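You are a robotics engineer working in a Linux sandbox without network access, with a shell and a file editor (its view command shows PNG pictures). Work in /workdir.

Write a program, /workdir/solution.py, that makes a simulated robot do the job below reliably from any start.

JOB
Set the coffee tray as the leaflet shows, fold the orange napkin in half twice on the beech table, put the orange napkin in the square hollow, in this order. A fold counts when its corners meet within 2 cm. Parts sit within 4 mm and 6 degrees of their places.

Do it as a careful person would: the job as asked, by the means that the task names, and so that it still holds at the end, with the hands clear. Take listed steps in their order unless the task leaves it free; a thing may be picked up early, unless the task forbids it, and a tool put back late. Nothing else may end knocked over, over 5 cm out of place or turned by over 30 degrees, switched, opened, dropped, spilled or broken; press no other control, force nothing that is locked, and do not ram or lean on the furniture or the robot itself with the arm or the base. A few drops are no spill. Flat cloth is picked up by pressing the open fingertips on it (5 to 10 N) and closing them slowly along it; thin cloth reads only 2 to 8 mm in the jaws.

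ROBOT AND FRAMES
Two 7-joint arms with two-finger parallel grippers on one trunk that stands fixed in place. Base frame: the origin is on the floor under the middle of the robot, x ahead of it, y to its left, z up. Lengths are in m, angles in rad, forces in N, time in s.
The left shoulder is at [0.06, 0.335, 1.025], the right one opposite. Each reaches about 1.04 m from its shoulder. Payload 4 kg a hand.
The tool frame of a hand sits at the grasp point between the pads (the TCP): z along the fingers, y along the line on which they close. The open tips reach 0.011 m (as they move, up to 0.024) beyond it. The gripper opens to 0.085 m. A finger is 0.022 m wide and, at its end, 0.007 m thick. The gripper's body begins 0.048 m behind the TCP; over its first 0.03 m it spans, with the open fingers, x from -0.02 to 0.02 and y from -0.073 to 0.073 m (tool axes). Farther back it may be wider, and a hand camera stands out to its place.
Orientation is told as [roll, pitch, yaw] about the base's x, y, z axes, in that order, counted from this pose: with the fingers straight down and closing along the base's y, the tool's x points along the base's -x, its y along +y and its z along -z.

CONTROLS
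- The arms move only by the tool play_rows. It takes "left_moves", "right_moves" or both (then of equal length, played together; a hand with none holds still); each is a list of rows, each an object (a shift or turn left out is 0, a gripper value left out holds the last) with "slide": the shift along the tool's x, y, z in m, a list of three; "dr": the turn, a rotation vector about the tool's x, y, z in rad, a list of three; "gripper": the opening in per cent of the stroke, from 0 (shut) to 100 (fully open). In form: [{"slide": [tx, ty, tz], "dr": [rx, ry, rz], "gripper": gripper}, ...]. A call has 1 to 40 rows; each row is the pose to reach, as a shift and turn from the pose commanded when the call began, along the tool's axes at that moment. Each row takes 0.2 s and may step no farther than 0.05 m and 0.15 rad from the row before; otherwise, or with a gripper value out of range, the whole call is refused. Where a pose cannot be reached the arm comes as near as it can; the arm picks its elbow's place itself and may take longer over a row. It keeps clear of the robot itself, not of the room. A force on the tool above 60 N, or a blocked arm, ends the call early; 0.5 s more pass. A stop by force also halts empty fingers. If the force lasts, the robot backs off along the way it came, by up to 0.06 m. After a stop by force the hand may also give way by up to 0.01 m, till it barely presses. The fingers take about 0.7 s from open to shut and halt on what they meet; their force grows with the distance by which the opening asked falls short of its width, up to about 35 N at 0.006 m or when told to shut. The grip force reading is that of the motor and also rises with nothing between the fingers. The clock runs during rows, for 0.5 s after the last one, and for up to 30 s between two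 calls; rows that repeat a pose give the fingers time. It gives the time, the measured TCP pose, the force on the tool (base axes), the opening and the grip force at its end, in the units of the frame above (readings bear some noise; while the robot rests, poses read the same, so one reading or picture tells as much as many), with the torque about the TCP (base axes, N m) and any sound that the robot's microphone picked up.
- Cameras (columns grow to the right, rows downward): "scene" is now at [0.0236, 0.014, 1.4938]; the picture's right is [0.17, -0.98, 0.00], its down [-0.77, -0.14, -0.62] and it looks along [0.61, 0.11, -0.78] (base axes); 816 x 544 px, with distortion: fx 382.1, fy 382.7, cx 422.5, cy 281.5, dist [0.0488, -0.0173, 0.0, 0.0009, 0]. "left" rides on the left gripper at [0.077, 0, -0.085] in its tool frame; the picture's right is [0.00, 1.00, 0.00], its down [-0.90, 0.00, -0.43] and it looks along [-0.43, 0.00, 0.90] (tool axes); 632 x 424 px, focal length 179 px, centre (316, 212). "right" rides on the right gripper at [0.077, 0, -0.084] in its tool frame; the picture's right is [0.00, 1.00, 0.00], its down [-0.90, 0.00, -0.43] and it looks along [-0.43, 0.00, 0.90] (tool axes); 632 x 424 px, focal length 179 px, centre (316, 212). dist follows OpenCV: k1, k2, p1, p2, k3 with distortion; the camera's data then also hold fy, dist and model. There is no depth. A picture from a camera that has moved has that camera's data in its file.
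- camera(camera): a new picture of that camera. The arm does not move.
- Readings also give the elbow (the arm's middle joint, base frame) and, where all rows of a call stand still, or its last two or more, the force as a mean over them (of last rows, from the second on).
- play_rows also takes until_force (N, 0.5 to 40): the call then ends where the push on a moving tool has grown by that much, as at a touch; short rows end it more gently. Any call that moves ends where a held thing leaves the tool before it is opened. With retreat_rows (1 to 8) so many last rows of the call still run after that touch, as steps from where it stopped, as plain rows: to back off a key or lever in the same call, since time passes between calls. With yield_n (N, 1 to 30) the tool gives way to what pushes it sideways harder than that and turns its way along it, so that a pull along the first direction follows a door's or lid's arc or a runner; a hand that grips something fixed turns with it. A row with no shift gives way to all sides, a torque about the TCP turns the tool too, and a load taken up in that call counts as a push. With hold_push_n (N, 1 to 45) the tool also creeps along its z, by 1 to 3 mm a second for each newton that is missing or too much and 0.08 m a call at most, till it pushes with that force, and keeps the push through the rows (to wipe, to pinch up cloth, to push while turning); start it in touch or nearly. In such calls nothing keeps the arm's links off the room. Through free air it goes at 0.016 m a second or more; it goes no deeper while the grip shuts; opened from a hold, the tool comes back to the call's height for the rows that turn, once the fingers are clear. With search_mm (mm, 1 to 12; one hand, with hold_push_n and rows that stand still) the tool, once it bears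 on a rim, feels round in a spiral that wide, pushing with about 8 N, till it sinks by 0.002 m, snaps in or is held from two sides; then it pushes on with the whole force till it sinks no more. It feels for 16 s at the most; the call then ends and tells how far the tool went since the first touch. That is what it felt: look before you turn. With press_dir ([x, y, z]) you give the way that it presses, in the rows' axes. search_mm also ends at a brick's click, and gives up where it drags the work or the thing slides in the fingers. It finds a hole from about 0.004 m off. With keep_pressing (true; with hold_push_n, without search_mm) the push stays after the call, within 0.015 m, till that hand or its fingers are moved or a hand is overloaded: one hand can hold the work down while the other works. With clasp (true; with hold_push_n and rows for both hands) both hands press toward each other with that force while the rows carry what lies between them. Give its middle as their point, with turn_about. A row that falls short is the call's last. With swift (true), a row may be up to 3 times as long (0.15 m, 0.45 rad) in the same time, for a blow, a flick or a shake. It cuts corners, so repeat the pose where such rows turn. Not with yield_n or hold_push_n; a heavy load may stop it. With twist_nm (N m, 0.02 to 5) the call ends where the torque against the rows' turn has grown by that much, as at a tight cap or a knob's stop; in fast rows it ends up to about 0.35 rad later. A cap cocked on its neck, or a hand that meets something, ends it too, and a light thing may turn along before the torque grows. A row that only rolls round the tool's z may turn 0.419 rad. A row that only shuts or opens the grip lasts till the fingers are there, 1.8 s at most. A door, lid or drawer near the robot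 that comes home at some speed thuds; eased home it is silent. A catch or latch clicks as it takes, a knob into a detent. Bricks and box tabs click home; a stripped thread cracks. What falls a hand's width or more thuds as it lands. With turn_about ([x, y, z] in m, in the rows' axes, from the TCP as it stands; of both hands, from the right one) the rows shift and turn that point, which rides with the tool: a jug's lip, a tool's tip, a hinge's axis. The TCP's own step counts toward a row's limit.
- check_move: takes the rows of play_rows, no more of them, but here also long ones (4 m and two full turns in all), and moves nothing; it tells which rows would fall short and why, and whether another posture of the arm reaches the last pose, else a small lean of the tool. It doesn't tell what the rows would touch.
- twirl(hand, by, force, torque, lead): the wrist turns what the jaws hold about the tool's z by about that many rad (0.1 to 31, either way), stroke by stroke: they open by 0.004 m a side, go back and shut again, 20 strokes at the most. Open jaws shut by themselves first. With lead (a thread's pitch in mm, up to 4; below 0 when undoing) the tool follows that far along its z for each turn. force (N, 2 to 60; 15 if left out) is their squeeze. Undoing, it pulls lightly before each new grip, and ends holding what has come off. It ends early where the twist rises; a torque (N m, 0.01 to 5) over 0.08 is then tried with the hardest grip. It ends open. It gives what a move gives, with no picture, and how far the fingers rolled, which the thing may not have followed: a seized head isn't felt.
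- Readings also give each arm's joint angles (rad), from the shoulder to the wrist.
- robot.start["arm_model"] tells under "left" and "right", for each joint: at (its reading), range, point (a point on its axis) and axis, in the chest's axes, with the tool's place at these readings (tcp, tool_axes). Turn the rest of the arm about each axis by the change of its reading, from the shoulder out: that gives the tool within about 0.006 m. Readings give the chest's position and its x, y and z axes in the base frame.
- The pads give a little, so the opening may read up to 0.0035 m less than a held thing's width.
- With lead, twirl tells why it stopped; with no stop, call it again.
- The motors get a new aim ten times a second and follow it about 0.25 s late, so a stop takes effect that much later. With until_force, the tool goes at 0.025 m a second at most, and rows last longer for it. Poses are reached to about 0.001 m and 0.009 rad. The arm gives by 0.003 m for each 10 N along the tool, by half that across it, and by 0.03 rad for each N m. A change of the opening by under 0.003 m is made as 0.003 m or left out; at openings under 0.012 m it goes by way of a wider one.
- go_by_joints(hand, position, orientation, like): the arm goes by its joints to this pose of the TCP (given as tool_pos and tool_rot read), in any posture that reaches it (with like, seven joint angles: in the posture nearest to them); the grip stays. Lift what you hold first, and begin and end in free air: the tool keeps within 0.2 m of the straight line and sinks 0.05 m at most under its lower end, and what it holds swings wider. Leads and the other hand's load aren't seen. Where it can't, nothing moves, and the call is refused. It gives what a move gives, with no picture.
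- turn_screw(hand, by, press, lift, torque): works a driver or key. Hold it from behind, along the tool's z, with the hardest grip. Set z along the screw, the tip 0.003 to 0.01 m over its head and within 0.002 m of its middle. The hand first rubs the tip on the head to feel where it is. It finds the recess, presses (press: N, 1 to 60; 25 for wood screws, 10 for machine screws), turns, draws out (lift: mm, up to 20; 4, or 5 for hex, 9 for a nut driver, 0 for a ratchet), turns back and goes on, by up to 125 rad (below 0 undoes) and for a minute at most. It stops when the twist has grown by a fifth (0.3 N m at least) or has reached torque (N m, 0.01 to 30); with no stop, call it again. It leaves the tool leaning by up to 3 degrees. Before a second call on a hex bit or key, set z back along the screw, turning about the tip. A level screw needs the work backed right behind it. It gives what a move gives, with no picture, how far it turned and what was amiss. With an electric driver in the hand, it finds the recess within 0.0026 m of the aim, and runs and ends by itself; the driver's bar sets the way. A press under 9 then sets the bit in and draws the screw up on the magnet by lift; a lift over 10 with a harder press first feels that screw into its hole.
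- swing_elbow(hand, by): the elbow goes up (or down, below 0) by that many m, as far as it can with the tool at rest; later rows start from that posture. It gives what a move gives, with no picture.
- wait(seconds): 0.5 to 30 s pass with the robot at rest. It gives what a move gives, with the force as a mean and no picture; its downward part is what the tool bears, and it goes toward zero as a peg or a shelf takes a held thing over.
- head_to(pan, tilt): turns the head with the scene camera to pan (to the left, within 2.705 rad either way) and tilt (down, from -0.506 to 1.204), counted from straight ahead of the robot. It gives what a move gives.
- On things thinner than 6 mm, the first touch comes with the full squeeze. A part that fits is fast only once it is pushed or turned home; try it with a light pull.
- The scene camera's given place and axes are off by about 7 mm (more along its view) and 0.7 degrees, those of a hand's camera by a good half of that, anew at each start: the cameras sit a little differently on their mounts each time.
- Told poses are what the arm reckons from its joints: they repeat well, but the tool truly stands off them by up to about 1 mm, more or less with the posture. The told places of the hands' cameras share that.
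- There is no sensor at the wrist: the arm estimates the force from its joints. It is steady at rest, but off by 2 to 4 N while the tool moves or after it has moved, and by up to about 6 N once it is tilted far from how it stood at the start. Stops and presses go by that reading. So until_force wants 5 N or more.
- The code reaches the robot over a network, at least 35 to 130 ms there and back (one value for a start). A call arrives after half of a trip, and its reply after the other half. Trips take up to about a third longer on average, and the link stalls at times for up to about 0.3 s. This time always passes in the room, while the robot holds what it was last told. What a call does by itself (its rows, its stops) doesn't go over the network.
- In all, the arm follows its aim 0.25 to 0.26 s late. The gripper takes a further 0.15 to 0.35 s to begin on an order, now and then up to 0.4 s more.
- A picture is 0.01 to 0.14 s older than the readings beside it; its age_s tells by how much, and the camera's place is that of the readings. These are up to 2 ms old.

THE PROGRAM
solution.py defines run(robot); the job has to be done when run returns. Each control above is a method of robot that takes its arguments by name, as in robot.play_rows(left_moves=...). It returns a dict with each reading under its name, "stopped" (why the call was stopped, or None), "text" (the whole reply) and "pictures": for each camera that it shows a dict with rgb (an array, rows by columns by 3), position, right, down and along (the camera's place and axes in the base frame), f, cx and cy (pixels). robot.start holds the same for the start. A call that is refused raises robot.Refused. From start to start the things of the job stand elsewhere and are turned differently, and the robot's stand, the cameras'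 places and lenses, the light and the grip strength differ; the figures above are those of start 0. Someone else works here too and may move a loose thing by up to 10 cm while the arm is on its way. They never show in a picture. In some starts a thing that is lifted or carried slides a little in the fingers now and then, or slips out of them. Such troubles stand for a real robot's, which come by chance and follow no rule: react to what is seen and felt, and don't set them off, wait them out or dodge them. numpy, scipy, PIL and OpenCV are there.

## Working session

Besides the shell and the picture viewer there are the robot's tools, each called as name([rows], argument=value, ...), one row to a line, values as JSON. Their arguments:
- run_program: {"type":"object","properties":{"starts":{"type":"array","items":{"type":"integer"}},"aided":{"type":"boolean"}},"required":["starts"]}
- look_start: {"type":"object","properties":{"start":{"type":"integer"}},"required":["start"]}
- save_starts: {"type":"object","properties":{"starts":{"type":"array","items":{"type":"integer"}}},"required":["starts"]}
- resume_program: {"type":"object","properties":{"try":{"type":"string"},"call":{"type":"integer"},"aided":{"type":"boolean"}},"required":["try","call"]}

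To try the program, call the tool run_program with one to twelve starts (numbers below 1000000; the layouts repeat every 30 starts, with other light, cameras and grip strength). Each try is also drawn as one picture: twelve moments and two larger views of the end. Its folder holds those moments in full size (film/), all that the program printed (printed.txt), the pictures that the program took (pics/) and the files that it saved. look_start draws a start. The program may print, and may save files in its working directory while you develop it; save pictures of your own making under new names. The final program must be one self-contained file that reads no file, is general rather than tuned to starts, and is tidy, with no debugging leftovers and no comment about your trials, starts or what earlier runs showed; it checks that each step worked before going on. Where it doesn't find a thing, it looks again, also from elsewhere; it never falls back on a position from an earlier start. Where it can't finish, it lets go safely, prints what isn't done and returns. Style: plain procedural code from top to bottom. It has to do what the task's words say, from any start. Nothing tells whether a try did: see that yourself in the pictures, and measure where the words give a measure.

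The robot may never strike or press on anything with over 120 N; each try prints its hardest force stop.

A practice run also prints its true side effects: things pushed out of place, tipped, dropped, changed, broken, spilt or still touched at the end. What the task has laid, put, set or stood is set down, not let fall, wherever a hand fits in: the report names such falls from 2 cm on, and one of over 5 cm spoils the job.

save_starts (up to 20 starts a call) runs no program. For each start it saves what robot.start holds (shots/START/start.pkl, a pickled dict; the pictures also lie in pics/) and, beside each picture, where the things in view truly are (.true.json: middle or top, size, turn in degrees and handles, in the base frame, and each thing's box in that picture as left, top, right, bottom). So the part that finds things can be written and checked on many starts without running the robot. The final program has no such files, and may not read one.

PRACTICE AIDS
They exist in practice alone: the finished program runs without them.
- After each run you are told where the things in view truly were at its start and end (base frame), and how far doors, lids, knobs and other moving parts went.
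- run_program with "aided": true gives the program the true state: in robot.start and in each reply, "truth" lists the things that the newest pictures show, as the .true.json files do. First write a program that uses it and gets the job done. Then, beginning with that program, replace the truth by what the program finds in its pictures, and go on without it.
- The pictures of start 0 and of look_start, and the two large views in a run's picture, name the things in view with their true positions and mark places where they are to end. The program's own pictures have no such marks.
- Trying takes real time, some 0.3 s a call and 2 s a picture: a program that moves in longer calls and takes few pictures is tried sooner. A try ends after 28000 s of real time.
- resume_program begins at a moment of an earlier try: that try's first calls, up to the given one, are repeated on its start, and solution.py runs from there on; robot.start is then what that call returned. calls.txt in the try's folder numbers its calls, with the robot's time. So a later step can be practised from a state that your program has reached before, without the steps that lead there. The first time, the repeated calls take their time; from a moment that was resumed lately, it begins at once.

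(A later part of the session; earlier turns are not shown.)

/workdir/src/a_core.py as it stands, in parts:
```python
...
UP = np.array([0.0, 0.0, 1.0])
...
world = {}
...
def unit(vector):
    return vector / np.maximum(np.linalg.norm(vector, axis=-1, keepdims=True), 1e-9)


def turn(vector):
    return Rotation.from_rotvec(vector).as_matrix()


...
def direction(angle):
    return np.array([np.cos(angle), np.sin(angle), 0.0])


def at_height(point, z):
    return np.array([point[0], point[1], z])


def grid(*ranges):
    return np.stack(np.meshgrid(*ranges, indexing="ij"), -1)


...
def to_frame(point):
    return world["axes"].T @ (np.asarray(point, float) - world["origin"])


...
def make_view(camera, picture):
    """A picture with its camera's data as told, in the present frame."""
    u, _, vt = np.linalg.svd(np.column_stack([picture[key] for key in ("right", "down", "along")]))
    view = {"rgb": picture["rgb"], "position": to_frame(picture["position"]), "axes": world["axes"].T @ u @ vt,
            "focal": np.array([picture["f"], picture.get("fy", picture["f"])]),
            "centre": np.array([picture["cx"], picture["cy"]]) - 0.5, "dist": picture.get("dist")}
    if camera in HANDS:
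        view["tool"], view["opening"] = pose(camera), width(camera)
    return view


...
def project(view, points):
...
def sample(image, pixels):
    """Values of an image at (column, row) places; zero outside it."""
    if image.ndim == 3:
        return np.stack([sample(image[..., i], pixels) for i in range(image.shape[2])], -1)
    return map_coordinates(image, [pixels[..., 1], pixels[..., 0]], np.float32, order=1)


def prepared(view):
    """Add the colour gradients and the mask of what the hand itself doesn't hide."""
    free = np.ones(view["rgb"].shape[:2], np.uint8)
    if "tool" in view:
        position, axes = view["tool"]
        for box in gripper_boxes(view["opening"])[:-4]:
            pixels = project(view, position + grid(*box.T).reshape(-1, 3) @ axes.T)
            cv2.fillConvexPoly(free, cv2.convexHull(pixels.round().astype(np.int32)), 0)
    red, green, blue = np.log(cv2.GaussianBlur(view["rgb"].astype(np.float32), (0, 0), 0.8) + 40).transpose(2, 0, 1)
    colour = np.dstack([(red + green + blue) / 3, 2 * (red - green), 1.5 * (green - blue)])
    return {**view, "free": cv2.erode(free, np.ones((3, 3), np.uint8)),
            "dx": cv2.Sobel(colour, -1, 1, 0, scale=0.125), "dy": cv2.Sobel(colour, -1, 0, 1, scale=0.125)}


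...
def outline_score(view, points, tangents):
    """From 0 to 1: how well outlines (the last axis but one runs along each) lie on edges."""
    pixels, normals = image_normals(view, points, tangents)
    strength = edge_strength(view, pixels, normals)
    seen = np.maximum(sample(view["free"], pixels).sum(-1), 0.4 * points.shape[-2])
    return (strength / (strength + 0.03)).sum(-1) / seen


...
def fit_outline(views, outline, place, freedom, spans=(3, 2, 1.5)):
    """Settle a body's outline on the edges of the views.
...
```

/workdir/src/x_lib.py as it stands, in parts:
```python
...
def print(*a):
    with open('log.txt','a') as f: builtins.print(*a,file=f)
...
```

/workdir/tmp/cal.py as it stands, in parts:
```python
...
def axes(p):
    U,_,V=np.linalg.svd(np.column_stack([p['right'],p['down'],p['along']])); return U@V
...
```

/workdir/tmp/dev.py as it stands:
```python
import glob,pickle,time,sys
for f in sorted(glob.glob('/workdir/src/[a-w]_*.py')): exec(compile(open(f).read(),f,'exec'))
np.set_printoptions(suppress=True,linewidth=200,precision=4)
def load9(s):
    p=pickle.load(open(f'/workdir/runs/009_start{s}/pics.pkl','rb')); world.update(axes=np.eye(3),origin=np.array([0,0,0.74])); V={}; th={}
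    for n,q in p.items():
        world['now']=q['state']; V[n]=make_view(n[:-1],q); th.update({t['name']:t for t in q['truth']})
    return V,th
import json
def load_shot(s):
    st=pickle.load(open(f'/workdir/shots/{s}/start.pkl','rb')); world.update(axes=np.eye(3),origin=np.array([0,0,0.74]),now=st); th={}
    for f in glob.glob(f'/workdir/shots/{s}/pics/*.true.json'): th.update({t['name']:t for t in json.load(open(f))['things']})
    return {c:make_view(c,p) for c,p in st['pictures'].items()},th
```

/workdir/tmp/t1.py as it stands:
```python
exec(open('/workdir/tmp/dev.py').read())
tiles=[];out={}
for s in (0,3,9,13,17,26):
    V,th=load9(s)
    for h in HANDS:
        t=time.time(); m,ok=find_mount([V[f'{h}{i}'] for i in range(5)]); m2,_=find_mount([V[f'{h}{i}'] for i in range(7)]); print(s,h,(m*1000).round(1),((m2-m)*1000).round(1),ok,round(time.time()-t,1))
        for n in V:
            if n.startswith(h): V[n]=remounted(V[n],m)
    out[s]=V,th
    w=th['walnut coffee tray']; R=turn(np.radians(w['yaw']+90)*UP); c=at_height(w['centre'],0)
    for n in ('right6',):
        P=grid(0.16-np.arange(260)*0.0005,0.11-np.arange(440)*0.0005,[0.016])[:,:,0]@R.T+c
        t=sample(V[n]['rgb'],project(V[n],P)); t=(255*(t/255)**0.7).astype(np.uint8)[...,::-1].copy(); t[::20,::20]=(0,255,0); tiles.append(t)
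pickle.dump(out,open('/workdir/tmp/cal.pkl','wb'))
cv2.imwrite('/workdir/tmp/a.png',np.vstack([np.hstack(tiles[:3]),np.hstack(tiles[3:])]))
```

View /workdir/tmp/a.png

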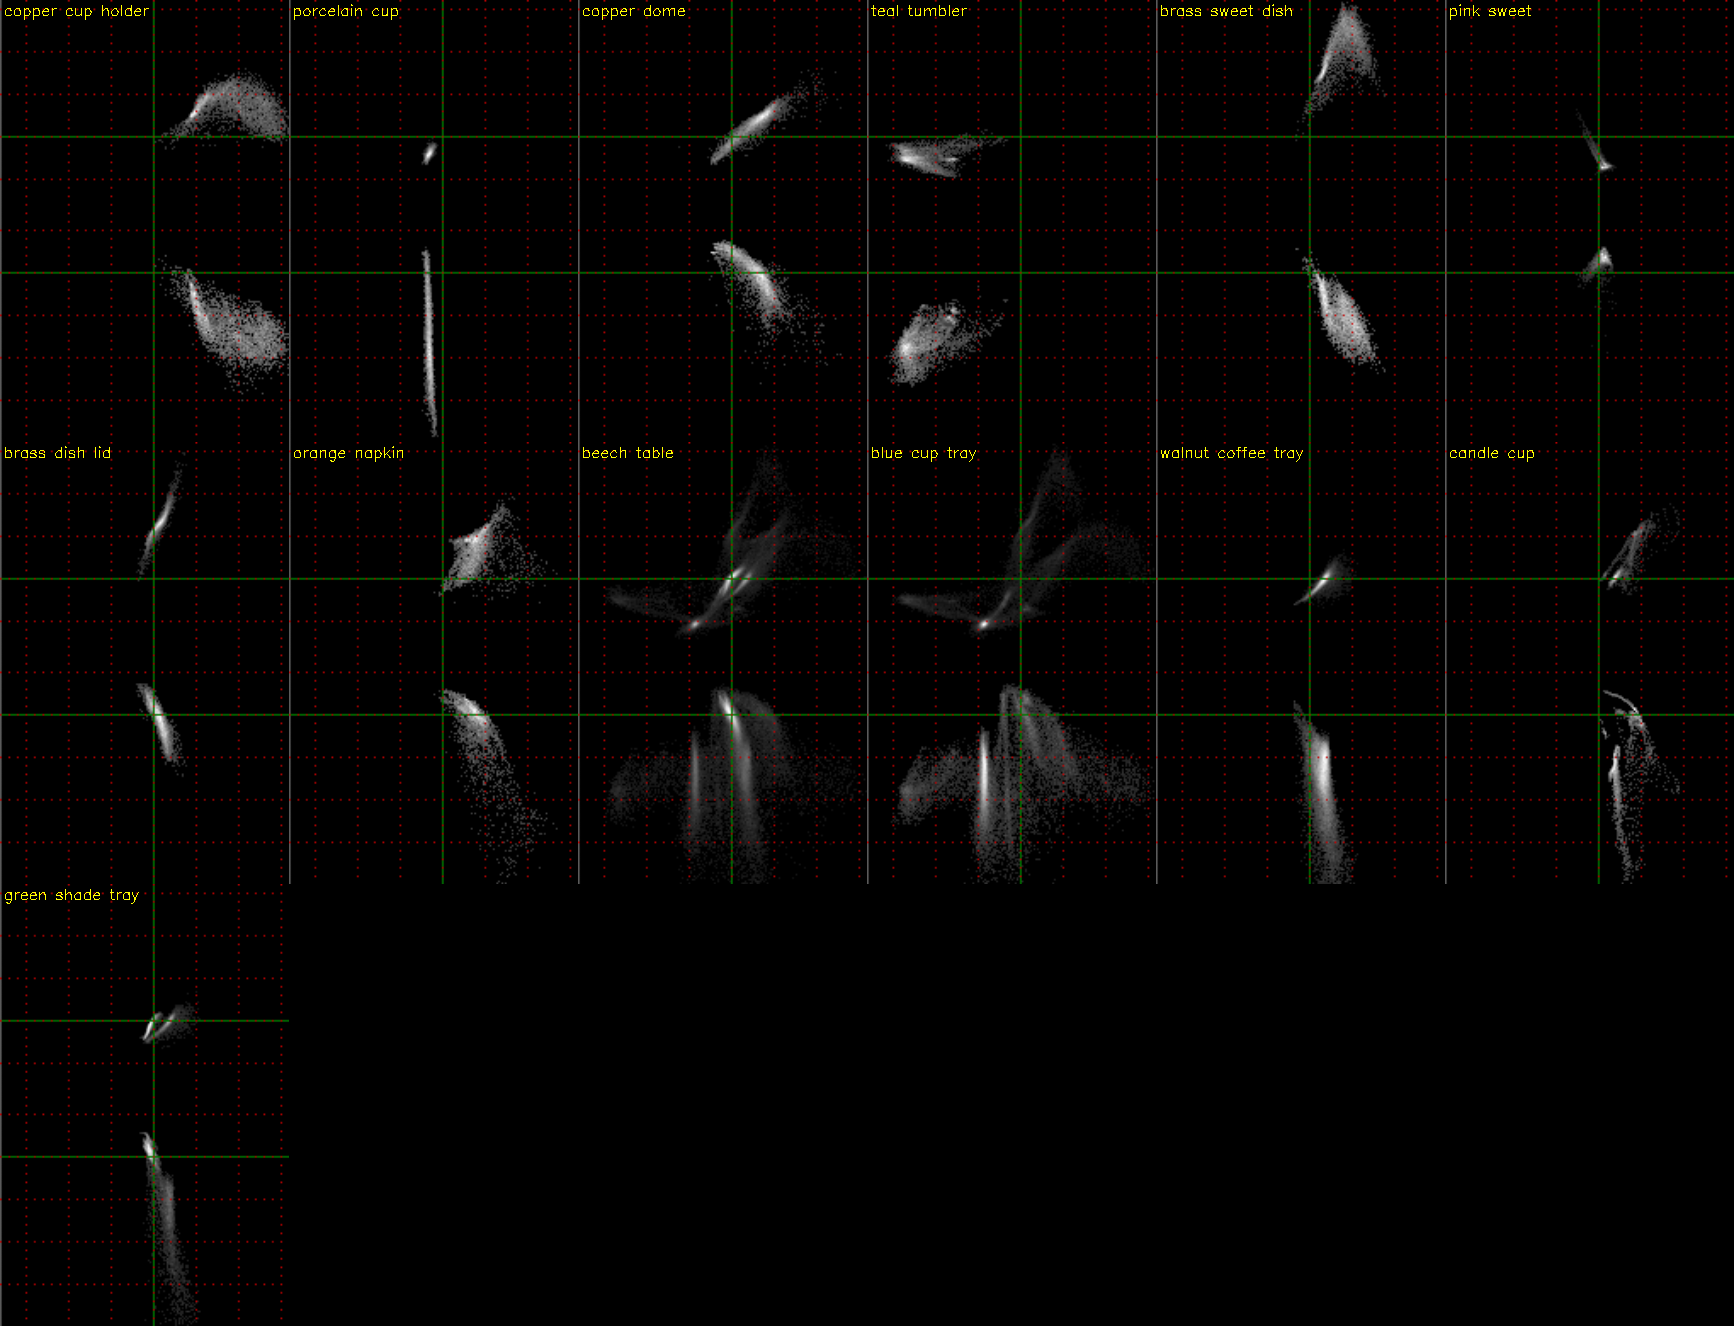

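```bash
cd /workdir && python3 - <<'EOF'
s=open('src/a_core.py').read()
s=s.replace('''    view = {"rgb": picture["rgb"], "position"''','''    view = {"camera": camera, "rgb": picture["rgb"],
            "position"''')
s=s.replace('''    """Add the colour gradients and the mask of what the hand itself doesn't hide."""''','''    """Add the tints, the colour gradients and the mask of what the hand itself doesn't hide."""''')
s=s.replace('''    red, green, blue = np.log(cv2.GaussianBlur(view["rgb"].astype(np.float32), (0, 0), 0.8) + 40).transpose(2, 0, 1)
''','''    smooth = cv2.GaussianBlur(view["rgb"].astype(np.float32), (0, 0), 0.8).transpose(2, 0, 1)
    red, green, blue = np.log(smooth + 8)
    tint = np.dstack([red - green, green - blue, np.maximum(np.maximum(red, green), blue)])
    red, green, blue = np.log(smooth + 40)
''')
s=s.replace('''    return {**view, "free": cv2''','''    return {**view, "tint": tint, "free": cv2''')
open('src/a_core.py','w').write(s)
EOF
cat > src/b_things.py <<'EOF'


# ---------------------------------------------------------------- the things

TABLE_HEIGHT = 0.74
TABLE_SIZE = np.array([0.79, 1.19])
BLUE_TRAY_SIZE = np.array([0.25, 0.26])
TRAY_SIZE = np.array([0.3, 0.204])
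TRAY_TOP = 0.016
HOLLOW_FLOOR = 0.008
SQUARE_MIDDLE = np.array([-0.048, 0.0, HOLLOW_FLOOR])
SQUARE_SIZE = np.array([0.188, 0.188])
# x, y and radius of the round hollows, in the coffee tray's frame.
HOLLOWS = {"holder": (0.098, 0.066, 0.0193), "tumbler": (0.098, 0.004, 0.0235), "dish": (0.098, -0.0615, 0.0272)}

# Ranges of log red/green, log green/blue and log brightness, counted from the table's own tint.
TINTS = {"holder": ((0.35, 0.0, -1.5), (1.9, 0.75, 0.1)), "cup": ((-0.28, -0.4, -2.0), (-0.06, -0.1, 0.5)),
         "dome": ((0.14, -0.02, -0.55), (0.75, 0.45, 0.35)), "tumbler": ((-2.0, -0.5, -1.6), (-0.5, 0.3, 0.1)),
         "dish": ((0.14, 0.6, -1.3), (0.85, 1.9, -0.05)), "sweet": ((-0.06, -0.52, -0.4), (0.22, -0.22, 0.5)),
         "lid": ((-0.1, 0.33, -0.5), (0.24, 1.1, 0.4)), "blue tray": ((-0.65, -0.75, -1.6), (-0.24, -0.35, -0.1)),
         "tray": ((0.0, -0.25, -2.2), (0.35, 0.15, -0.35)), "napkin": ((0.22, 0.05, -0.6), (1.2, 0.8, 0.4))}

# The parts in the leaflet's order. Each is round: its section is given as (radius, height) in mm.
SECTIONS = {
    "holder": [(0, 0), (17.5, 0), (17.5, 9), (22, 10), (28.5, 19), (28.5, 38), (25.5, 38), (25, 14), (0, 14)],
    "cup": [(0, 0), (22, 0), (23.5, 42), (19.5, 42), (18, 4), (0, 4)],
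    "dome": [(0, 0), (17, 0), (17, 5), (25, 5), (25, 7), (21, 14), (14, 20), (5, 24), (3.5, 26), (6, 28.5),
             (7, 32), (6, 35.5), (3.5, 38), (0, 39)],
    "tumbler": [(0, 0), (22, 0), (25, 75), (0, 75)],
    "dish": [(0, 0), (25, 0), (25, 9), (29.5, 10), (29.5, 34), (26.5, 34), (26.5, 12), (0, 12)],
    "sweet": [(0, 0), (19, 0), (19, 16), (0, 16)],
    "lid": [(0, 0), (24, 0), (24, 5), (29, 5), (29, 7), (18, 11.5), (4, 14), (4, 22), (8, 24), (8, 30), (5, 32),
            (0, 32)]}
SECTIONS = {name: np.array(section) / 1000 for name, section in SECTIONS.items()}
LEVEL = np.eye(3)
SLIDE = np.eye(6)[:2] * 0.01
SLIDE_AND_SPIN = np.eye(6)[[0, 1, 5]] * [[0.01], [0.01], [0.05]]
ANY_WAY = np.eye(6)[:5] * [[0.01], [0.01], [0.01], [0.1], [0.1]]


def ring(count):
    return np.array([direction(angle) for angle in np.arange(count) * 2 * np.pi / count])


def rectangle(size, step=0.006):
    """Points round a rectangle about the origin, with their tangents."""
    corners = np.array([[1, 1, 0], [-1, 1, 0], [-1, -1, 0], [1, -1, 0]]) * at_height(size, 0) / 2
    sides = [np.linspace(a, b, int(np.linalg.norm(b - a) / step) + 1)[1:-1]
             for a, b in zip(corners, np.roll(corners, -1, 0))]
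    return np.vstack(sides), np.vstack([unit(np.gradient(side, axis=0)) for side in sides])


def placed(place, points):
    return place[0] + points @ place[1].T


def outside_by(place, size, points, middle=np.zeros(3)):
    """How far points lie outside a rectangle; below zero within it."""
    return (np.abs((points - placed(place, middle)) @ place[1])[..., :2] - size / 2).max(-1)


def tinted(view, name, points):
    """At each point: whether the view shows the thing's tint there, and whether it shows the point at all."""
    low, high = np.array(TINTS[name]) + world["table tint"][view["camera"]]
    pixels = project(view, points)
    seen = sample(view["free"], pixels)
    return seen * sample(cv2.inRange(view["tint"], low, high), pixels) / 255, seen


def tint_map(views, name, points):
    """The share of the views that show the thing's tint at each point; steep views count most."""
    hits, total = 0.0, 1e-3
    for view in views:
        weight = unit(view["position"] - points)[..., 2] ** 4
        hit, seen = tinted(view, name, points)
        hits, total = hits + weight * hit, total + weight * seen
    return hits / total


def best_rectangle(evidence, points, size, angles):
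    """The place of the rectangle that has most evidence inside and least around it, and its score."""
    step = points[1, 0, 0] - points[0, 0, 0]
    span = np.arange(-(half := int(np.linalg.norm(size) / 2 / step) + 6), half + 1) * step
    best = (-np.inf, None)
    for angle in angles:
        gap = outside_by((np.zeros(3), turn(angle * UP)), size, grid(span, span, [0.0])[:, :, 0]) / step
        inner, outer = (gap < 0) * (1 + 4.0 * (gap > -6)), 1.0 * ((gap > 0) & (gap < 6))
        scores = cv2.filter2D(evidence.astype(np.float32), -1, inner / inner.sum() - outer / outer.sum(),
                              borderType=cv2.BORDER_CONSTANT)
        if scores.max() > best[0]:
            best = scores.max(), (at_height(points.reshape(-1, 3)[scores.argmax()], 0), turn(angle * UP))
    return best[::-1]


def table_grid(step, z):
    return grid(np.arange(-0.04, 0.5, step), np.arange(-0.62, 0.62, step), [z])[:, :, 0]


def find_table(view):
    """Set the frame on the middle of the table's front edge, if the view shows the table."""
    points = grid(np.arange(-0.6, 1.7, 0.01), np.arange(-1.7, 1.7, 0.01), [0.0])[:, :, 0]
    tint = sample(view["tint"] - np.median(view["tint"], (0, 1)), project(view, points))
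    beech = np.clip(tint[..., 1] / 0.1, 0, 1) * np.clip(tint[..., 2] / 0.1 + 1, 0, 1)
    (middle, axes), score = best_rectangle(beech, points, TABLE_SIZE, np.radians(np.arange(-90, 90)))
    if score > 0.3:
        world["origin"], world["axes"] = at_height(middle - axes[:, 0] * TABLE_SIZE[0] / 2, TABLE_HEIGHT), axes
    return score > 0.3


def table_tint(views):
    tints = []
    for view in views:
        points = table_grid(0.01, 0.0)[6:, 4:-4].reshape(-1, 3)
        pixels = project(view, points[np.argsort(np.linalg.norm(points - view["position"], axis=1))[:2500]])
        tint = sample(view["tint"], pixels[sample(view["free"], pixels) > 0.99])
        if len(tint):
            tints.append(np.median(tint[tint[:, 2] > np.percentile(tint[:, 2], 90) - 0.3], 0))
    return np.median(tints, 0)


def tray_outline(eye):
    points, tangents = rectangle(TRAY_SIZE)
    facing = (np.cross(tangents, UP) * (eye - points)).sum(1) > 0
    square = rectangle(SQUARE_SIZE)
    pieces = [(points + TRAY_TOP * UP * ~facing[:, None], tangents),
              (square[0] + at_height(SQUARE_MIDDLE, TRAY_TOP), square[1])]
    pieces += [([x, y, TRAY_TOP] + radius * ring(48), np.cross(UP, ring(48)))
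               for name, (x, y, radius) in HOLLOWS.items() if name not in world["set"]]
    return [np.vstack(column) for column in zip(*pieces)]


def find_tray(views, name):
    """Look for the coffee tray or the blue tray all over the table."""
    size = TRAY_SIZE if name == "tray" else BLUE_TRAY_SIZE
    points = table_grid(0.003, 0.012)
    place, score = best_rectangle(tint_map(views, name, points), points, size, np.radians(np.arange(-44, 45, 2)))
    if name == "tray" and score > 0.4:
        place, score = fit_outline(views, tray_outline, place, SLIDE_AND_SPIN, (5, 3, 2, 1.5))
    if score > 0.4:
        world[name] = place
    return score > 0.4


def ground_height(points):
    """The height of what a part would stand on at these points."""
    return np.select([outside_by(world["tray"], SQUARE_SIZE, points, SQUARE_MIDDLE) < 0,
                      outside_by(world["tray"], TRAY_SIZE, points) < 0,
                      outside_by(world["blue tray"], BLUE_TRAY_SIZE, points) < 0], [HOLLOW_FLOOR, TRAY_TOP, 0.004])


def part_outline(name, eye, above=-1.0):
    """The rims and the sides of a part that show from the eye, as points and tangents."""
    section = SECTIONS[name]
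    steps = unit(np.diff(section, axis=0))
    normals = steps[:, ::-1] * [1, -1]
    away, toward, spokes = np.hypot(*eye[:2]), np.arctan2(eye[1], eye[0]), ring(48)
    offsets = normals[:, 1] * eye[2] - (normals * section[:-1]).sum(1)
    facing = normals[:, :1] * (spokes @ eye) + offsets[:, None] > 0
    points, tangents = [], []
    for i in range(1, len(steps)):
        if steps[i] @ normals[i - 1] < 0:
            shown = (facing[i - 1] != facing[i]) | (facing[i] & (steps[i] @ steps[i - 1] < 0.3))
            shown &= np.arange(48) % int(0.02 / section[i, 0] + 0.8) == 0
            points.append(section[i, 0] * spokes[shown] + section[i, 1] * UP)
            tangents.append(np.cross(UP, spokes[shown]))
        if abs(offsets[i]) < abs(normals[i, 0]) * away:
            count = int(np.linalg.norm(section[i + 1] - section[i]) / 0.005) + 1
            line = np.linspace(section[i], section[i + 1], 2 * count + 1)[1::2]
            for sign in (-1, 1):
                plane = np.array([direction(toward + sign * np.arccos(-offsets[i] / normals[i, 0] / away)), UP])
                points.append(line @ plane)
                tangents.append(np.tile(steps[i] @ plane, (count, 1)))
    points, tangents = np.vstack(points), np.vstack(tangents)
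    solid = cv2.fillPoly(np.zeros((400, 200), np.uint8), [np.round(section * 5000).astype(np.int32)], 1)
    rays = points[:, None] + np.arange(0.002, 0.07, 0.001)[:, None] * unit(eye - points)[:, None]
    cut = 5000 * np.stack([np.linalg.norm(rays[..., :2], axis=-1), rays[..., 2]], -1)
    shown = (sample(cv2.erode(solid, np.ones((3, 3), np.uint8)), cut).max(1) < 0.99) & (points[:, 2] > above)
    return points[shown], tangents[shown]


def part_middle(name):
    """The middle of a part's bulk, in its own frame."""
    section = SECTIONS[name]
    return section[section[:, 0] > 0.01, 1].max() / 2 * UP


def blob_score(views, name, middles):
    """How much more of the part's tint the views show at these places than around them."""
    radius = SECTIONS[name][:, 0].max()
    inner = np.vstack([0.3 * ring(5), 0.65 * ring(10)]) * radius
    outer = 1.25 * np.hypot(radius, part_middle(name)[2]) * ring(12)
    sums = np.zeros((2, 2, len(middles)))
    for view in views:
        sight = unit(middles - view["position"])
        across = unit(np.cross(sight, [1.0, 0.0, 0.0]))
        discs = np.stack([across, np.cross(sight, across), sight], 1)
        sums += [np.mean(tinted(view, name, middles[:, None] + pattern @ discs), -1) for pattern in (inner, outer)]
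    return sums[0, 0] / np.maximum(sums[0, 1], 0.6) - sums[1, 0] / np.maximum(sums[1, 1], 0.1)


def settle_part(views, name, place, reach=0.009):
    """The place near this one where the part's outline fits best, and how sure that is."""
    span = np.arange(-reach, reach + 1e-4, 0.001)
    shifts = grid(span, span, [0.0]).reshape(-1, 3)
    scores = 0.3 * len(views) * blob_score(views, name, placed(place, part_middle(name)) + shifts)
    for view in views:
        points, tangents = part_outline(name, (view["position"] - place[0]) @ place[1])
        scores += outline_score(view, placed(place, points) + shifts[:, None], tangents @ place[1].T)
    place = place[0] + shifts[scores.argmax()], place[1]
    place, share = fit_outline(views, lambda eye: part_outline(name, eye), place, SLIDE, (2, 1.5))
    return place, share * min(1.0, 2.5 * blob_score(views, name, placed(place, part_middle(name))[None])[0])


def find_part(views, name):
    """Look for a part where it was last seen, then all over the table."""
    best, score = settle_part(views, name, world[name]) if name in world else (None, 0.0)
    if score < 0.5:
        feet = table_grid(0.006, 0.0).reshape(-1, 3)
        feet[:, 2] = ground_height(feet)
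        blobs = blob_score(views, name, feet + part_middle(name))
        for _ in range(4):
            foot = feet[blobs.argmax()]
            best, score = max((best, score), settle_part(views, name, (foot, LEVEL)), key=lambda found: found[1])
            blobs[np.linalg.norm(feet - foot, axis=1) < 0.02] = -1
    world["score"] = score
    if score > 0.35:
        world[name] = best
    return score > 0.35
EOF
cat > tmp/t5.py <<'EOF'
exec(open('/workdir/tmp/dev.py').read())
for s in range(30):
    V,th=load_shot(s); t0=time.time(); ok=find_table(prepared(V['scene'])); t=th['beech table']; a=np.radians(t['yaw']+90)
    o=np.array(t['top'])-0.395*direction(a); print(s,ok,(turn(-a*UP)@(world['origin']-o)*1000).round()[:2],round(np.degrees(np.arctan2(world['axes'][1,0],world['axes'][0,0])-a),1),round(time.time()-t0,1),end=' | ')
EOF
python3 tmp/t5.py
```

```text
0 True [-10.  17.] -1.0 0.8 | 1 True [-10.  10.] 0.0 0.8 | 2 True [-30.  20.] 0.0 0.8 | 3 True [-25.  -8.] -2.0 0.8 | 4 True [-20.  17.] -1.0 0.9 | 5 True [-40.   0.] 0.0 0.9 | 6 True [-10.  27.] -1.0 0.8 | 7 True [-10. -10.] 0.0 0.8 | 8 True [0. 0.] 0.0 0.8 | 9 True [0. 0.] 0.0 0.9 | 10 True [-40.   7.] -1.0 0.9 | 11 True [-20.   0.] 0.0 0.9 | 12 False [-485. -130.] 0.0 0.9 | 13 True [ 10. -10.] 0.0 0.9 | 14 True [-20.   0.] 0.0 0.9 | 15 True [  0. -10.] 0.0 0.9 | 16 True [-20.  -7.] 1.0 0.9 | 17 True [  0. -23.] -1.0 0.9 | 18 True [ 0. 10.] 0.0 0.9 | 19 True [-10.   4.] -2.0 0.8 | 20 True [ 0. 10.] 0.0 0.8 | 21 True [-10.   4.] -2.0 0.8 | 22 True [-20.   0.] 0.0 0.8 | 23 True [-30.  27.] -1.0 0.8 | 24 True [-10. -13.] -1.0 0.8 | 25 True [-20.   0.] 0.0 0.8 | 26 True [-20.   0.] 0.0 0.9 | 27 True [ 0. 50.] 0.0 0.8 | 28 True [ 0. -3.] -1.0 0.8 | 29 True [-10.  -3.] -1.0 0.9 | 
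```

```bash
cd /workdir && python3 - <<'EOF'
s=open('src/b_things.py').read()
a=s.index('def find_table(view)'); b=s.index('def table_tint')
s=s[:a]+'''def set_frame(table, views=()):
    """Move the frame to the middle of the table's front edge, and the views with it."""
    middle, axes = table
    origin = middle - axes[:, 0] * TABLE_SIZE[0] / 2
    world["origin"], world["axes"] = world["origin"] + world["axes"] @ origin, world["axes"] @ axes
    for view in views:
        view["position"], view["axes"] = (view["position"] - origin) @ axes, axes.T @ view["axes"]


def find_table(view):
    """Look for the table from the head; it is brighter and yellower than the room."""
    points = grid(np.arange(-0.6, 1.7, 0.01), np.arange(-1.7, 1.7, 0.01), [0.0])[:, :, 0]
    tint = sample(view["tint"] - np.percentile(view["tint"], 45, (0, 1)), project(view, points))
    beech = np.clip(tint[..., 1] / 0.1, 0, 1) * np.clip(tint[..., 2] / 0.1 + 1, 0, 1)
    table, score = best_rectangle(beech, points, TABLE_SIZE, np.radians(np.arange(-90, 90)))
    world["score"] = score
    if score > 0.18:
        set_frame(table)
    return score > 0.18


def settle_table(views):
    points = grid(np.arange(-0.1, 0.5, 0.004), np.arange(-0.7, 0.7, 0.004), [0.0])[:, :, 0]
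    beech = tint_map(views, "table", points)
    set_frame(best_rectangle(beech, points, TABLE_SIZE, np.radians(np.arange(-5, 5.1, 0.5)))[0], views)


'''+s[b:]
s=s.replace('''(1.2, 0.8, 0.4))}''','''(1.2, 0.8, 0.4)),
         "table": ((-0.1, -0.13, -0.6), (0.15, 0.25, 0.5))}''')
open('src/b_things.py','w').write(s)
EOF
sed -i 's/round(time.time()-t0,1)/round(world["score"],2)/' tmp/t5.py; python3 tmp/t5.py; echo
cat >> tmp/dev.py <<'EOF'
NAMES={'holder':'copper cup holder','cup':'porcelain cup','dome':'copper dome','tumbler':'teal tumbler','dish':'brass sweet dish','sweet':'pink sweet','lid':'brass dish lid','tray':'walnut coffee tray','blue tray':'blue cup tray'}
def draw(view,pts,centre,half=45,zoom=4):
    c=project(view,centre); M=np.array([[zoom,0,-zoom*(c[0]-half)],[0,zoom,-zoom*(c[1]-half)]],float)
    im=cv2.warpAffine(view['rgb'][...,::-1].copy(),M,(int(2*half*zoom),)*2,flags=cv2.INTER_CUBIC)
    for p in project(view,pts): cv2.circle(im,tuple(np.clip(M@[*p,1],-9999,9999).round().astype(int).tolist()),0,(0,255,0),-1)
    return im
def sheet(tiles,n,f='/workdir/tmp/a.png'):
    tiles=list(tiles)
    while len(tiles)%n: tiles.append(tiles[0]*0)
    cv2.imwrite(f,np.vstack([np.hstack(tiles[i:i+n]) for i in range(0,len(tiles),n)]))
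def yaw(R): return round(np.degrees(np.arctan2(R[1,0],R[0,0])),1)
EOF
cat > tmp/t6.py <<'EOF'
exec(open('/workdir/tmp/dev.py').read())
D=pickle.load(open('/workdir/tmp/cal.pkl','rb')); tiles=[]
for s,(V,th) in D.items():
    world.clear(); world.update(axes=np.eye(3),origin=np.array([0,0,0.74]),set=[])
    vs={h:[prepared(V[f'{h}{i}']) for i in range(1,7)] for h in HANDS}; al=vs['left']+vs['right']; sv=vs['left'][:4]+vs['right'][:4]
    find_table(prepared(V['scene0']))
    for v in al: v['position']=to_frame(v['position']+0.74*UP); v['axes']=world['axes'].T@v['axes']
    world['table tint']={h:table_tint(vs[h][:4]) for h in HANDS}
    o,A=world['origin'],world['axes']; t0=time.time(); settle_table(sv)
    for v in vs['left'][4:]+vs['right'][4:]: v['position']=to_frame(o+A@v['position']); v['axes']=world['axes'].T@A@v['axes']
    print(s,'table',to_frame(th['beech table']['top'])-[.395,0,0],yaw(world['axes']),world['table tint'],round(time.time()-t0,1))
    for n in ('tray','blue tray'):
        t0=time.time(); ok=find_tray(sv,n); print('  ',n,ok,((world[n][0]-to_frame(th[NAMES[n]]['centre']))[:2]*1000).round(1),yaw(world['axes']@world[n][1])-90-th[NAMES[n]]['yaw'],round(time.time()-t0,1))
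    print('     single',[(((p[0]-to_frame(th[NAMES['tray']]['centre']))[:2]*1000).round(1).tolist(),round(float(sh),2)) for p,sh in (fit_outline([v],tray_outline,world['tray'],SLIDE_AND_SPIN) for v in vs['right'])])
    for n in SECTIONS:
        t0=time.time(); ok=find_part(vs['left'][1:4],n); T=to_frame(th[NAMES[n]]['centre'])
        if not ok: print('  ',n,'NOT FOUND',world['score']); continue
        one=[settle_part([v],n,world[n]) for v in vs['left'][4:]]
        print('  ',n,round(float(world['score']),2),((world[n][0]-T)[:2]*1000).round(1),round(time.time()-t0,1),[(((p[0]-T)[:2]*1000).round(1).tolist(),round(float(sh),2)) for p,sh in one])
        if s in (0,9):
            for v,(p,sh) in zip(vs['left'][4:],one): tiles.append(draw(v,placed(p,part_outline(n,v['position']-p[0])[0]),placed(p,part_middle(n)),50,2.6))
sheet(tiles[0:14:2]+tiles[1:14:2]+tiles[14::2]+tiles[15::2],7)
EOF
python3 tmp/t6.py
```

```text
0 True [-10.  17.] -1.0 0.38 | 1 True [-20.  10.] 0.0 0.5 | 2 True [-30.  20.] 0.0 0.39 | 3 True [-25.  -8.] -2.0 0.38 | 4 True [-20.  17.] -1.0 0.39 | 5 True [-40.   0.] 0.0 0.38 | 6 True [-10.  27.] -1.0 0.38 | 7 True [-10. -10.] 0.0 0.45 | 8 True [ 524. -223.] 84.0 0.31 | 9 True [0. 0.] 0.0 0.42 | 10 True [-40.   7.] -1.0 0.43 | 11 True [-30. -10.] 0.0 0.45 | 12 True [-30.  10.] 0.0 0.31 | 13 True [  0. -10.] 0.0 0.43 | 14 True [-20.   0.] 0.0 0.42 | 15 True [-10. -17.] 1.0 0.41 | 16 True [-20.  -7.] 1.0 0.48 | 17 True [  0. -23.] -1.0 0.33 | 18 True [ 0. 10.] 0.0 0.44 | 19 True [-10.  -3.] -1.0 0.36 | 20 True [197. 594.] -86.0 0.32 | 21 True [-10.  -6.] -2.0 0.35 | 22 True [-20.   0.] 0.0 0.38 | 23 True [-30.  27.] -1.0 0.36 | 24 True [-10.  -6.] -2.0 0.32 | 25 True [-30.   0.] 0.0 0.42 | 26 True [-20. -10.] 0.0 0.44 | 27 True [ 0. 50.] 0.0 0.35 | 28 True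 [ 0. -6.] -2.0 0.37 | 29 True [-10. -10.] 0.0 0.43 | Traceback (most recent call last):
  File "/workdir/tmp/t6.py", line 9, in <module>
    o,A=world['origin'],world['axes']; t0=time.time(); settle_table(sv)
                                                       ~~~~~~~~~~~~^^^^
  File "/workdir/src/b_things.py", line 123, in settle_table
    beech = tint_map(views, "table", points)
  File "/workdir/src/b_things.py", line 76, in tint_map
    hit, seen = tinted(view, name, points)
                ~~~~~~^^^^^^^^^^^^^^^^^^^^
  File "/workdir/src/b_things.py", line 65, in tinted
    low, high = np.array(TINTS[name]) + world["table tint"][view["camera"]]
                                                            ~~~~^^^^^^^^^^
KeyError: 'camera'
```

View /workdir/tmp/a.png

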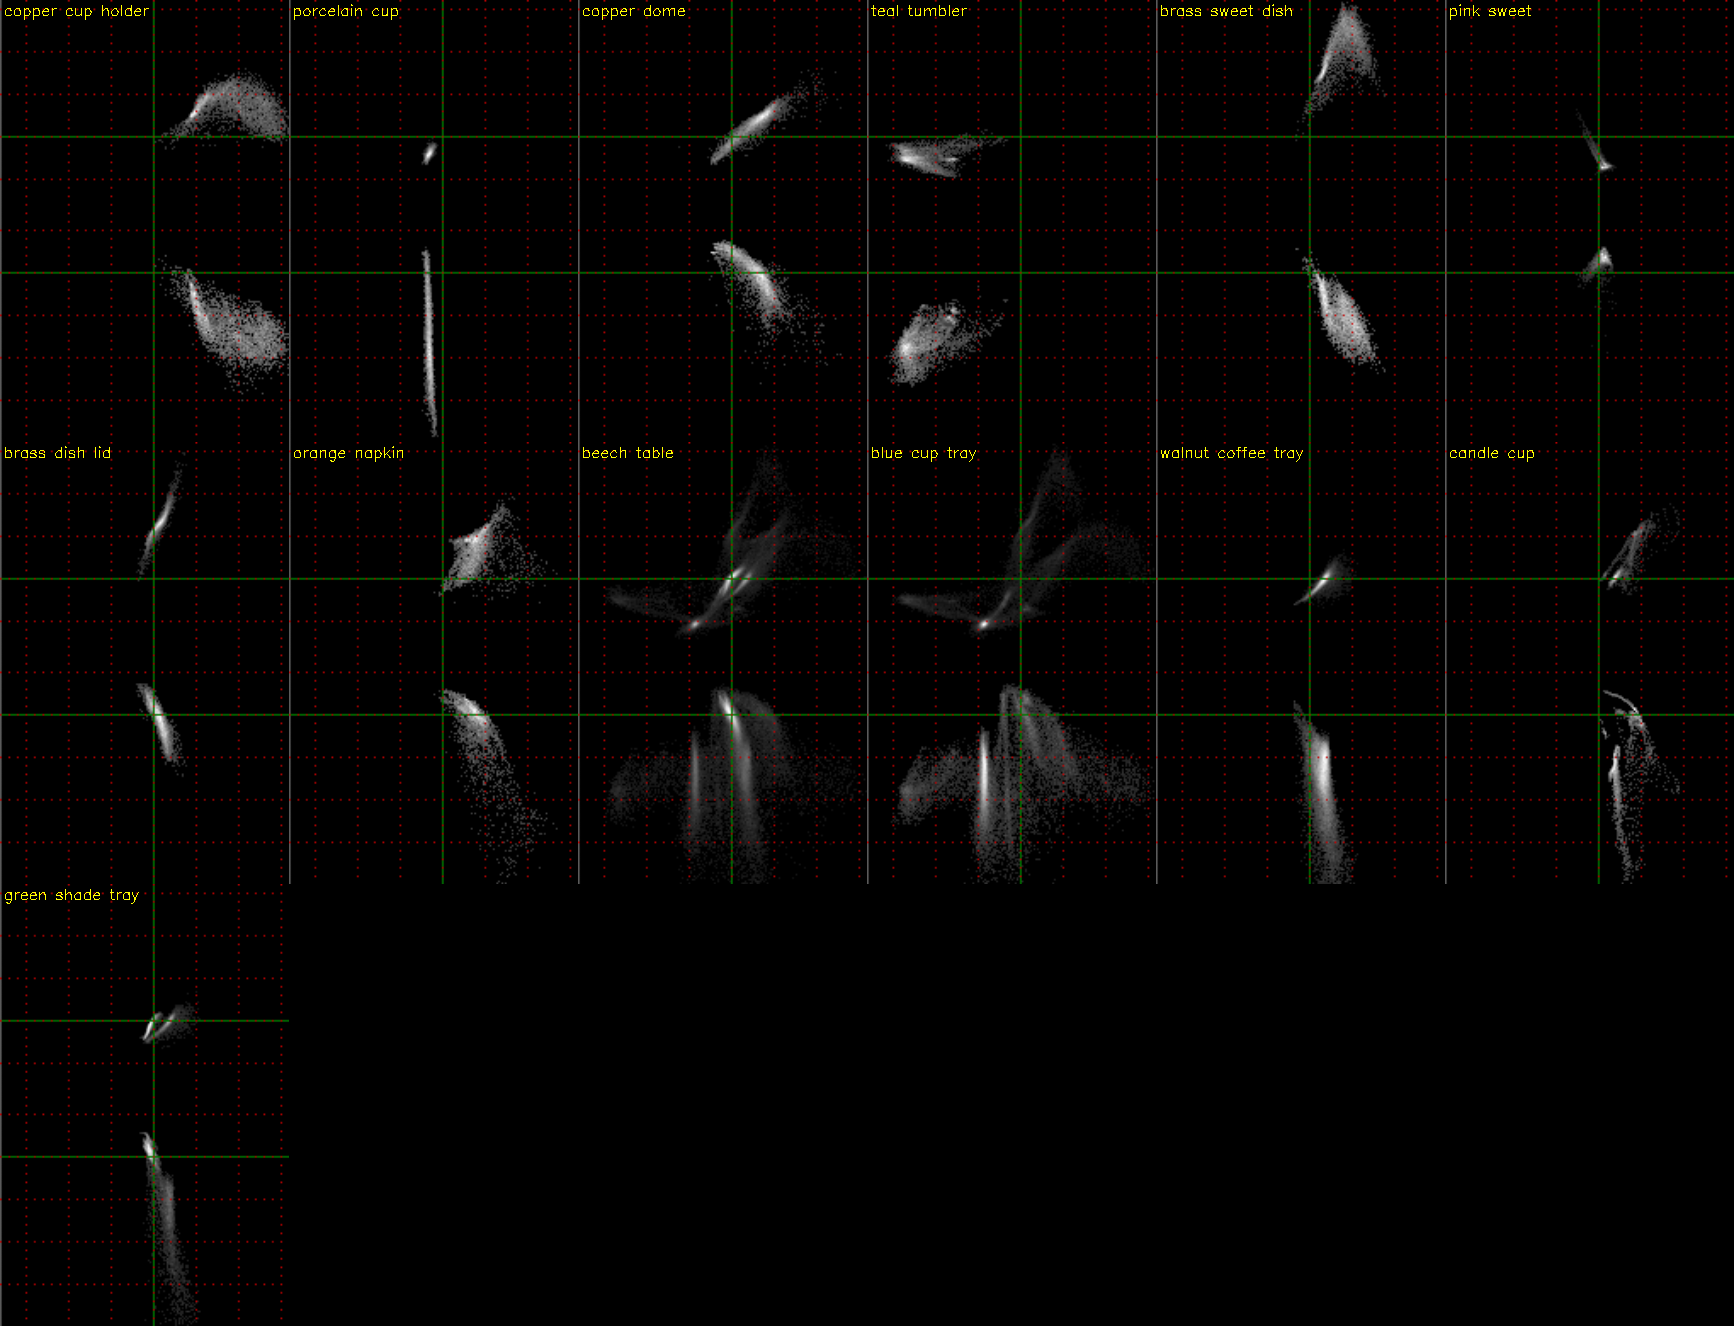

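```bash
cd /workdir && cat > tmp/t3.py <<'EOF'
exec(open('/workdir/tmp/dev.py').read())
tiles=[]
for s in (3,8,12,17,20,24,27,19):
    V,th=load_shot(s); v=prepared(V['scene'])
    P=grid(np.arange(1.6,-0.2,-0.01),np.arange(1.1,-1.3,-0.01),[0])[:,:,0]
    px=project(v,P); tiles.append(sample(v['rgb'],px)[...,::-1].astype(np.uint8))
    T=v['tint']; ref=np.percentile(T,(25,25,45),(0,1)).diagonal()
    tint=sample(T-ref,px); print(ref)
    tiles.append(np.clip(tint*[800,800,200]+[50,50,128],0,255).astype(np.uint8)[...,[1,1,1]])
    b=np.clip(tint[...,1]/0.1-0.3,0,1)*np.clip(tint[...,2]/0.1+1,0,1)
    tiles.append(np.dstack([b*255]*3).astype(np.uint8))
sheet(tiles,6)
EOF
python3 tmp/t3.py
```

```text
[0.0774 0.0641 4.931 ]
[-0.0016  0.0295  4.9294]
[0.0463 0.0615 4.7441]
[0.0195 0.0444 4.8031]
[0.0533 0.0397 4.9927]
[0.0048 0.0126 5.077 ]
[0.059  0.1042 4.9612]
[-0.0016 -0.0096  4.8917]
```

View /workdir/tmp/a.png

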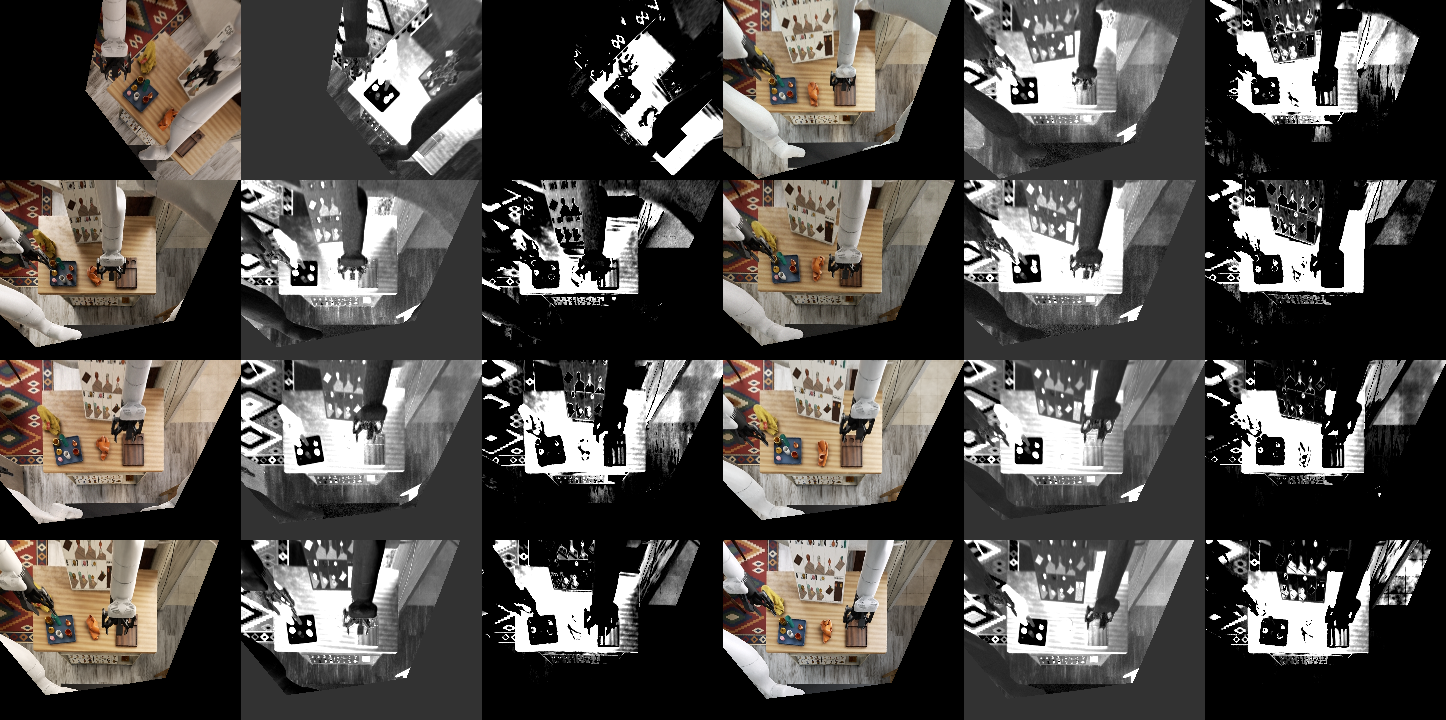

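```bash
cd /workdir && python3 - <<'EOF'
s=open('src/b_things.py').read()
a=s.index('    tint = sample(view["tint"] - np.percentile'); b=s.index('def settle_table')
s=s[:a]+'''    tint = sample(view["tint"] - np.percentile(view["tint"], 25, (0, 1)), project(view, points))
    beech = np.clip(tint[..., 1] / 0.15 - 0.4, 0, 1) * np.clip(tint[..., 2] / 0.2, 0, 1)
    facing = np.arctan2(view["axes"][1, 2], view["axes"][0, 2])
    table, score = best_rectangle(beech, points, TABLE_SIZE, facing + np.radians(np.arange(-45, 46)))
    world["score"] = score
    if score > 0.2:
        set_frame(table)
    return score > 0.2


'''+s[b:]
open('src/b_things.py','w').write(s)
EOF
python3 tmp/t5.py; echo; python3 tmp/t1.py >/dev/null; python3 tmp/t6.py
```

```text
0 True [-20.  10.] 0.0 0.4 | 1 True [-20.  12.] -0.3 0.45 | 2 True [-30.  23.] -0.4 0.33 | 3 True [-25.   6.] -0.0 0.44 | 4 True [-30.   7.] 0.5 0.36 | 5 True [-40.  -3.] 0.4 0.35 | 6 True [-20.  18.] 0.3 0.35 | 7 True [-20. -12.] 0.3 0.4 | 8 True [-20.   7.] -1.1 0.3 | 9 True [-10.   1.] -0.1 0.42 | 10 True [-50.  -3.] 0.4 0.43 | 11 True [-40.  -0.] 0.1 0.45 | 12 True [-30.  11.] -0.1 0.31 | 13 True [-20.  18.] -2.6 0.4 | 14 True [-40.  16.] -2.3 0.38 | 15 True [-20.  -3.] 0.4 0.38 | 16 True [-20.  -8.] 1.2 0.44 | 17 True [-10. -11.] -1.3 0.35 | 18 True [-10.  22.] -0.2 0.43 | 19 True [-20.   5.] -0.7 0.38 | 20 True [-20.  -2.] 1.8 0.34 | 21 True [-20.   0.] -0.0 0.3 | 22 True [-40.   6.] -0.9 0.42 | 23 True [-30.  39.] -1.3 0.32 | 24 True [-20.  19.] 0.1 0.34 | 25 True [-30.  -3.] 0.5 0.37 | 26 True [-40.  -2.] 0.3 0.46 | 27 True [-10.  49.] 0.1 0.37 | 28 True [-10.  -4.] -0.9 0.33 | 29 True [-20.  -9.] -0.1 0.45 | 
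0 table [ 0.003 -0.002  0.   ] 0.0 {'left': array([0.1971, 0.3241, 5.2331], dtype=float32), 'right': array([0.1628, 0.3111, 5.3415], dtype=float32)} 0.4
   tray True [0.4 0.5] 0.29999999999999716 0.4
   blue tray True [-1.1  2.9] 1.0 0.2
     single [([1.0, 0.6], 0.85), ([0.9, 0.1], 0.88), ([0.3, 0.5], 0.8), ([-0.5, 1.3], 0.73), ([0.9, -0.1], 0.64), ([-0.0, -0.6], 0.61)]
   holder 0.5 [-0.6  1.6] 0.5 [([-1.4, 0.4], 0.76), ([-0.7, 1.5], 0.36)]
   cup 0.56 [-0.6  0.9] 0.5 [([-0.5, -1.0], 0.7), ([-0.8, 1.8], 0.66)]
   dome 0.65 [-0.9 -0.4] 0.4 [([-1.4, -0.7], 0.69), ([-1.8, 1.3], 0.55)]
   tumbler 0.63 [-1.9 -0.7] 0.4 [([-3.8, -0.8], 0.42), ([-2.7, 0.9], 0.54)]
   dish 0.37 [-0.2  0. ] 0.5 [([-1.5, -1.9], 0.4), ([-2.0, 0.6], 0.56)]
   sweet 0.5 [ 0.3 -1.4] 0.4 [([0.3, -4.0], 0.75), ([0.4, 0.2], 0.53)]
   lid 0.43 [-1.  -1.3] 0.4 [([-1.9, -1.0], 0.57), ([-0.4, 1.3], 0.43)]
3 table [ 0.3157 -0.0064  0.    ] -45.0 {'left': array([0.23  , 0.3377, 5.2076], dtype=float32), 'right': array([0.2382, 0.3643, 5.2955], dtype=float32)} 0.3Traceback (most recent call last):
  File "/workdir/tmp/t6.py", line 13, in <module>
    t0=time.time(); ok=find_tray(sv,n); print('  ',n,ok,((world[n][0]-to_frame(th[NAMES[n]]['centre']))[:2]*1000).round(1),yaw(world['axes']@world[n][1])-90-th[NAMES[n]]['yaw'],round(time.time()-t0,1))
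                                                          ~~~~~^^^
KeyError: 'tray'
```

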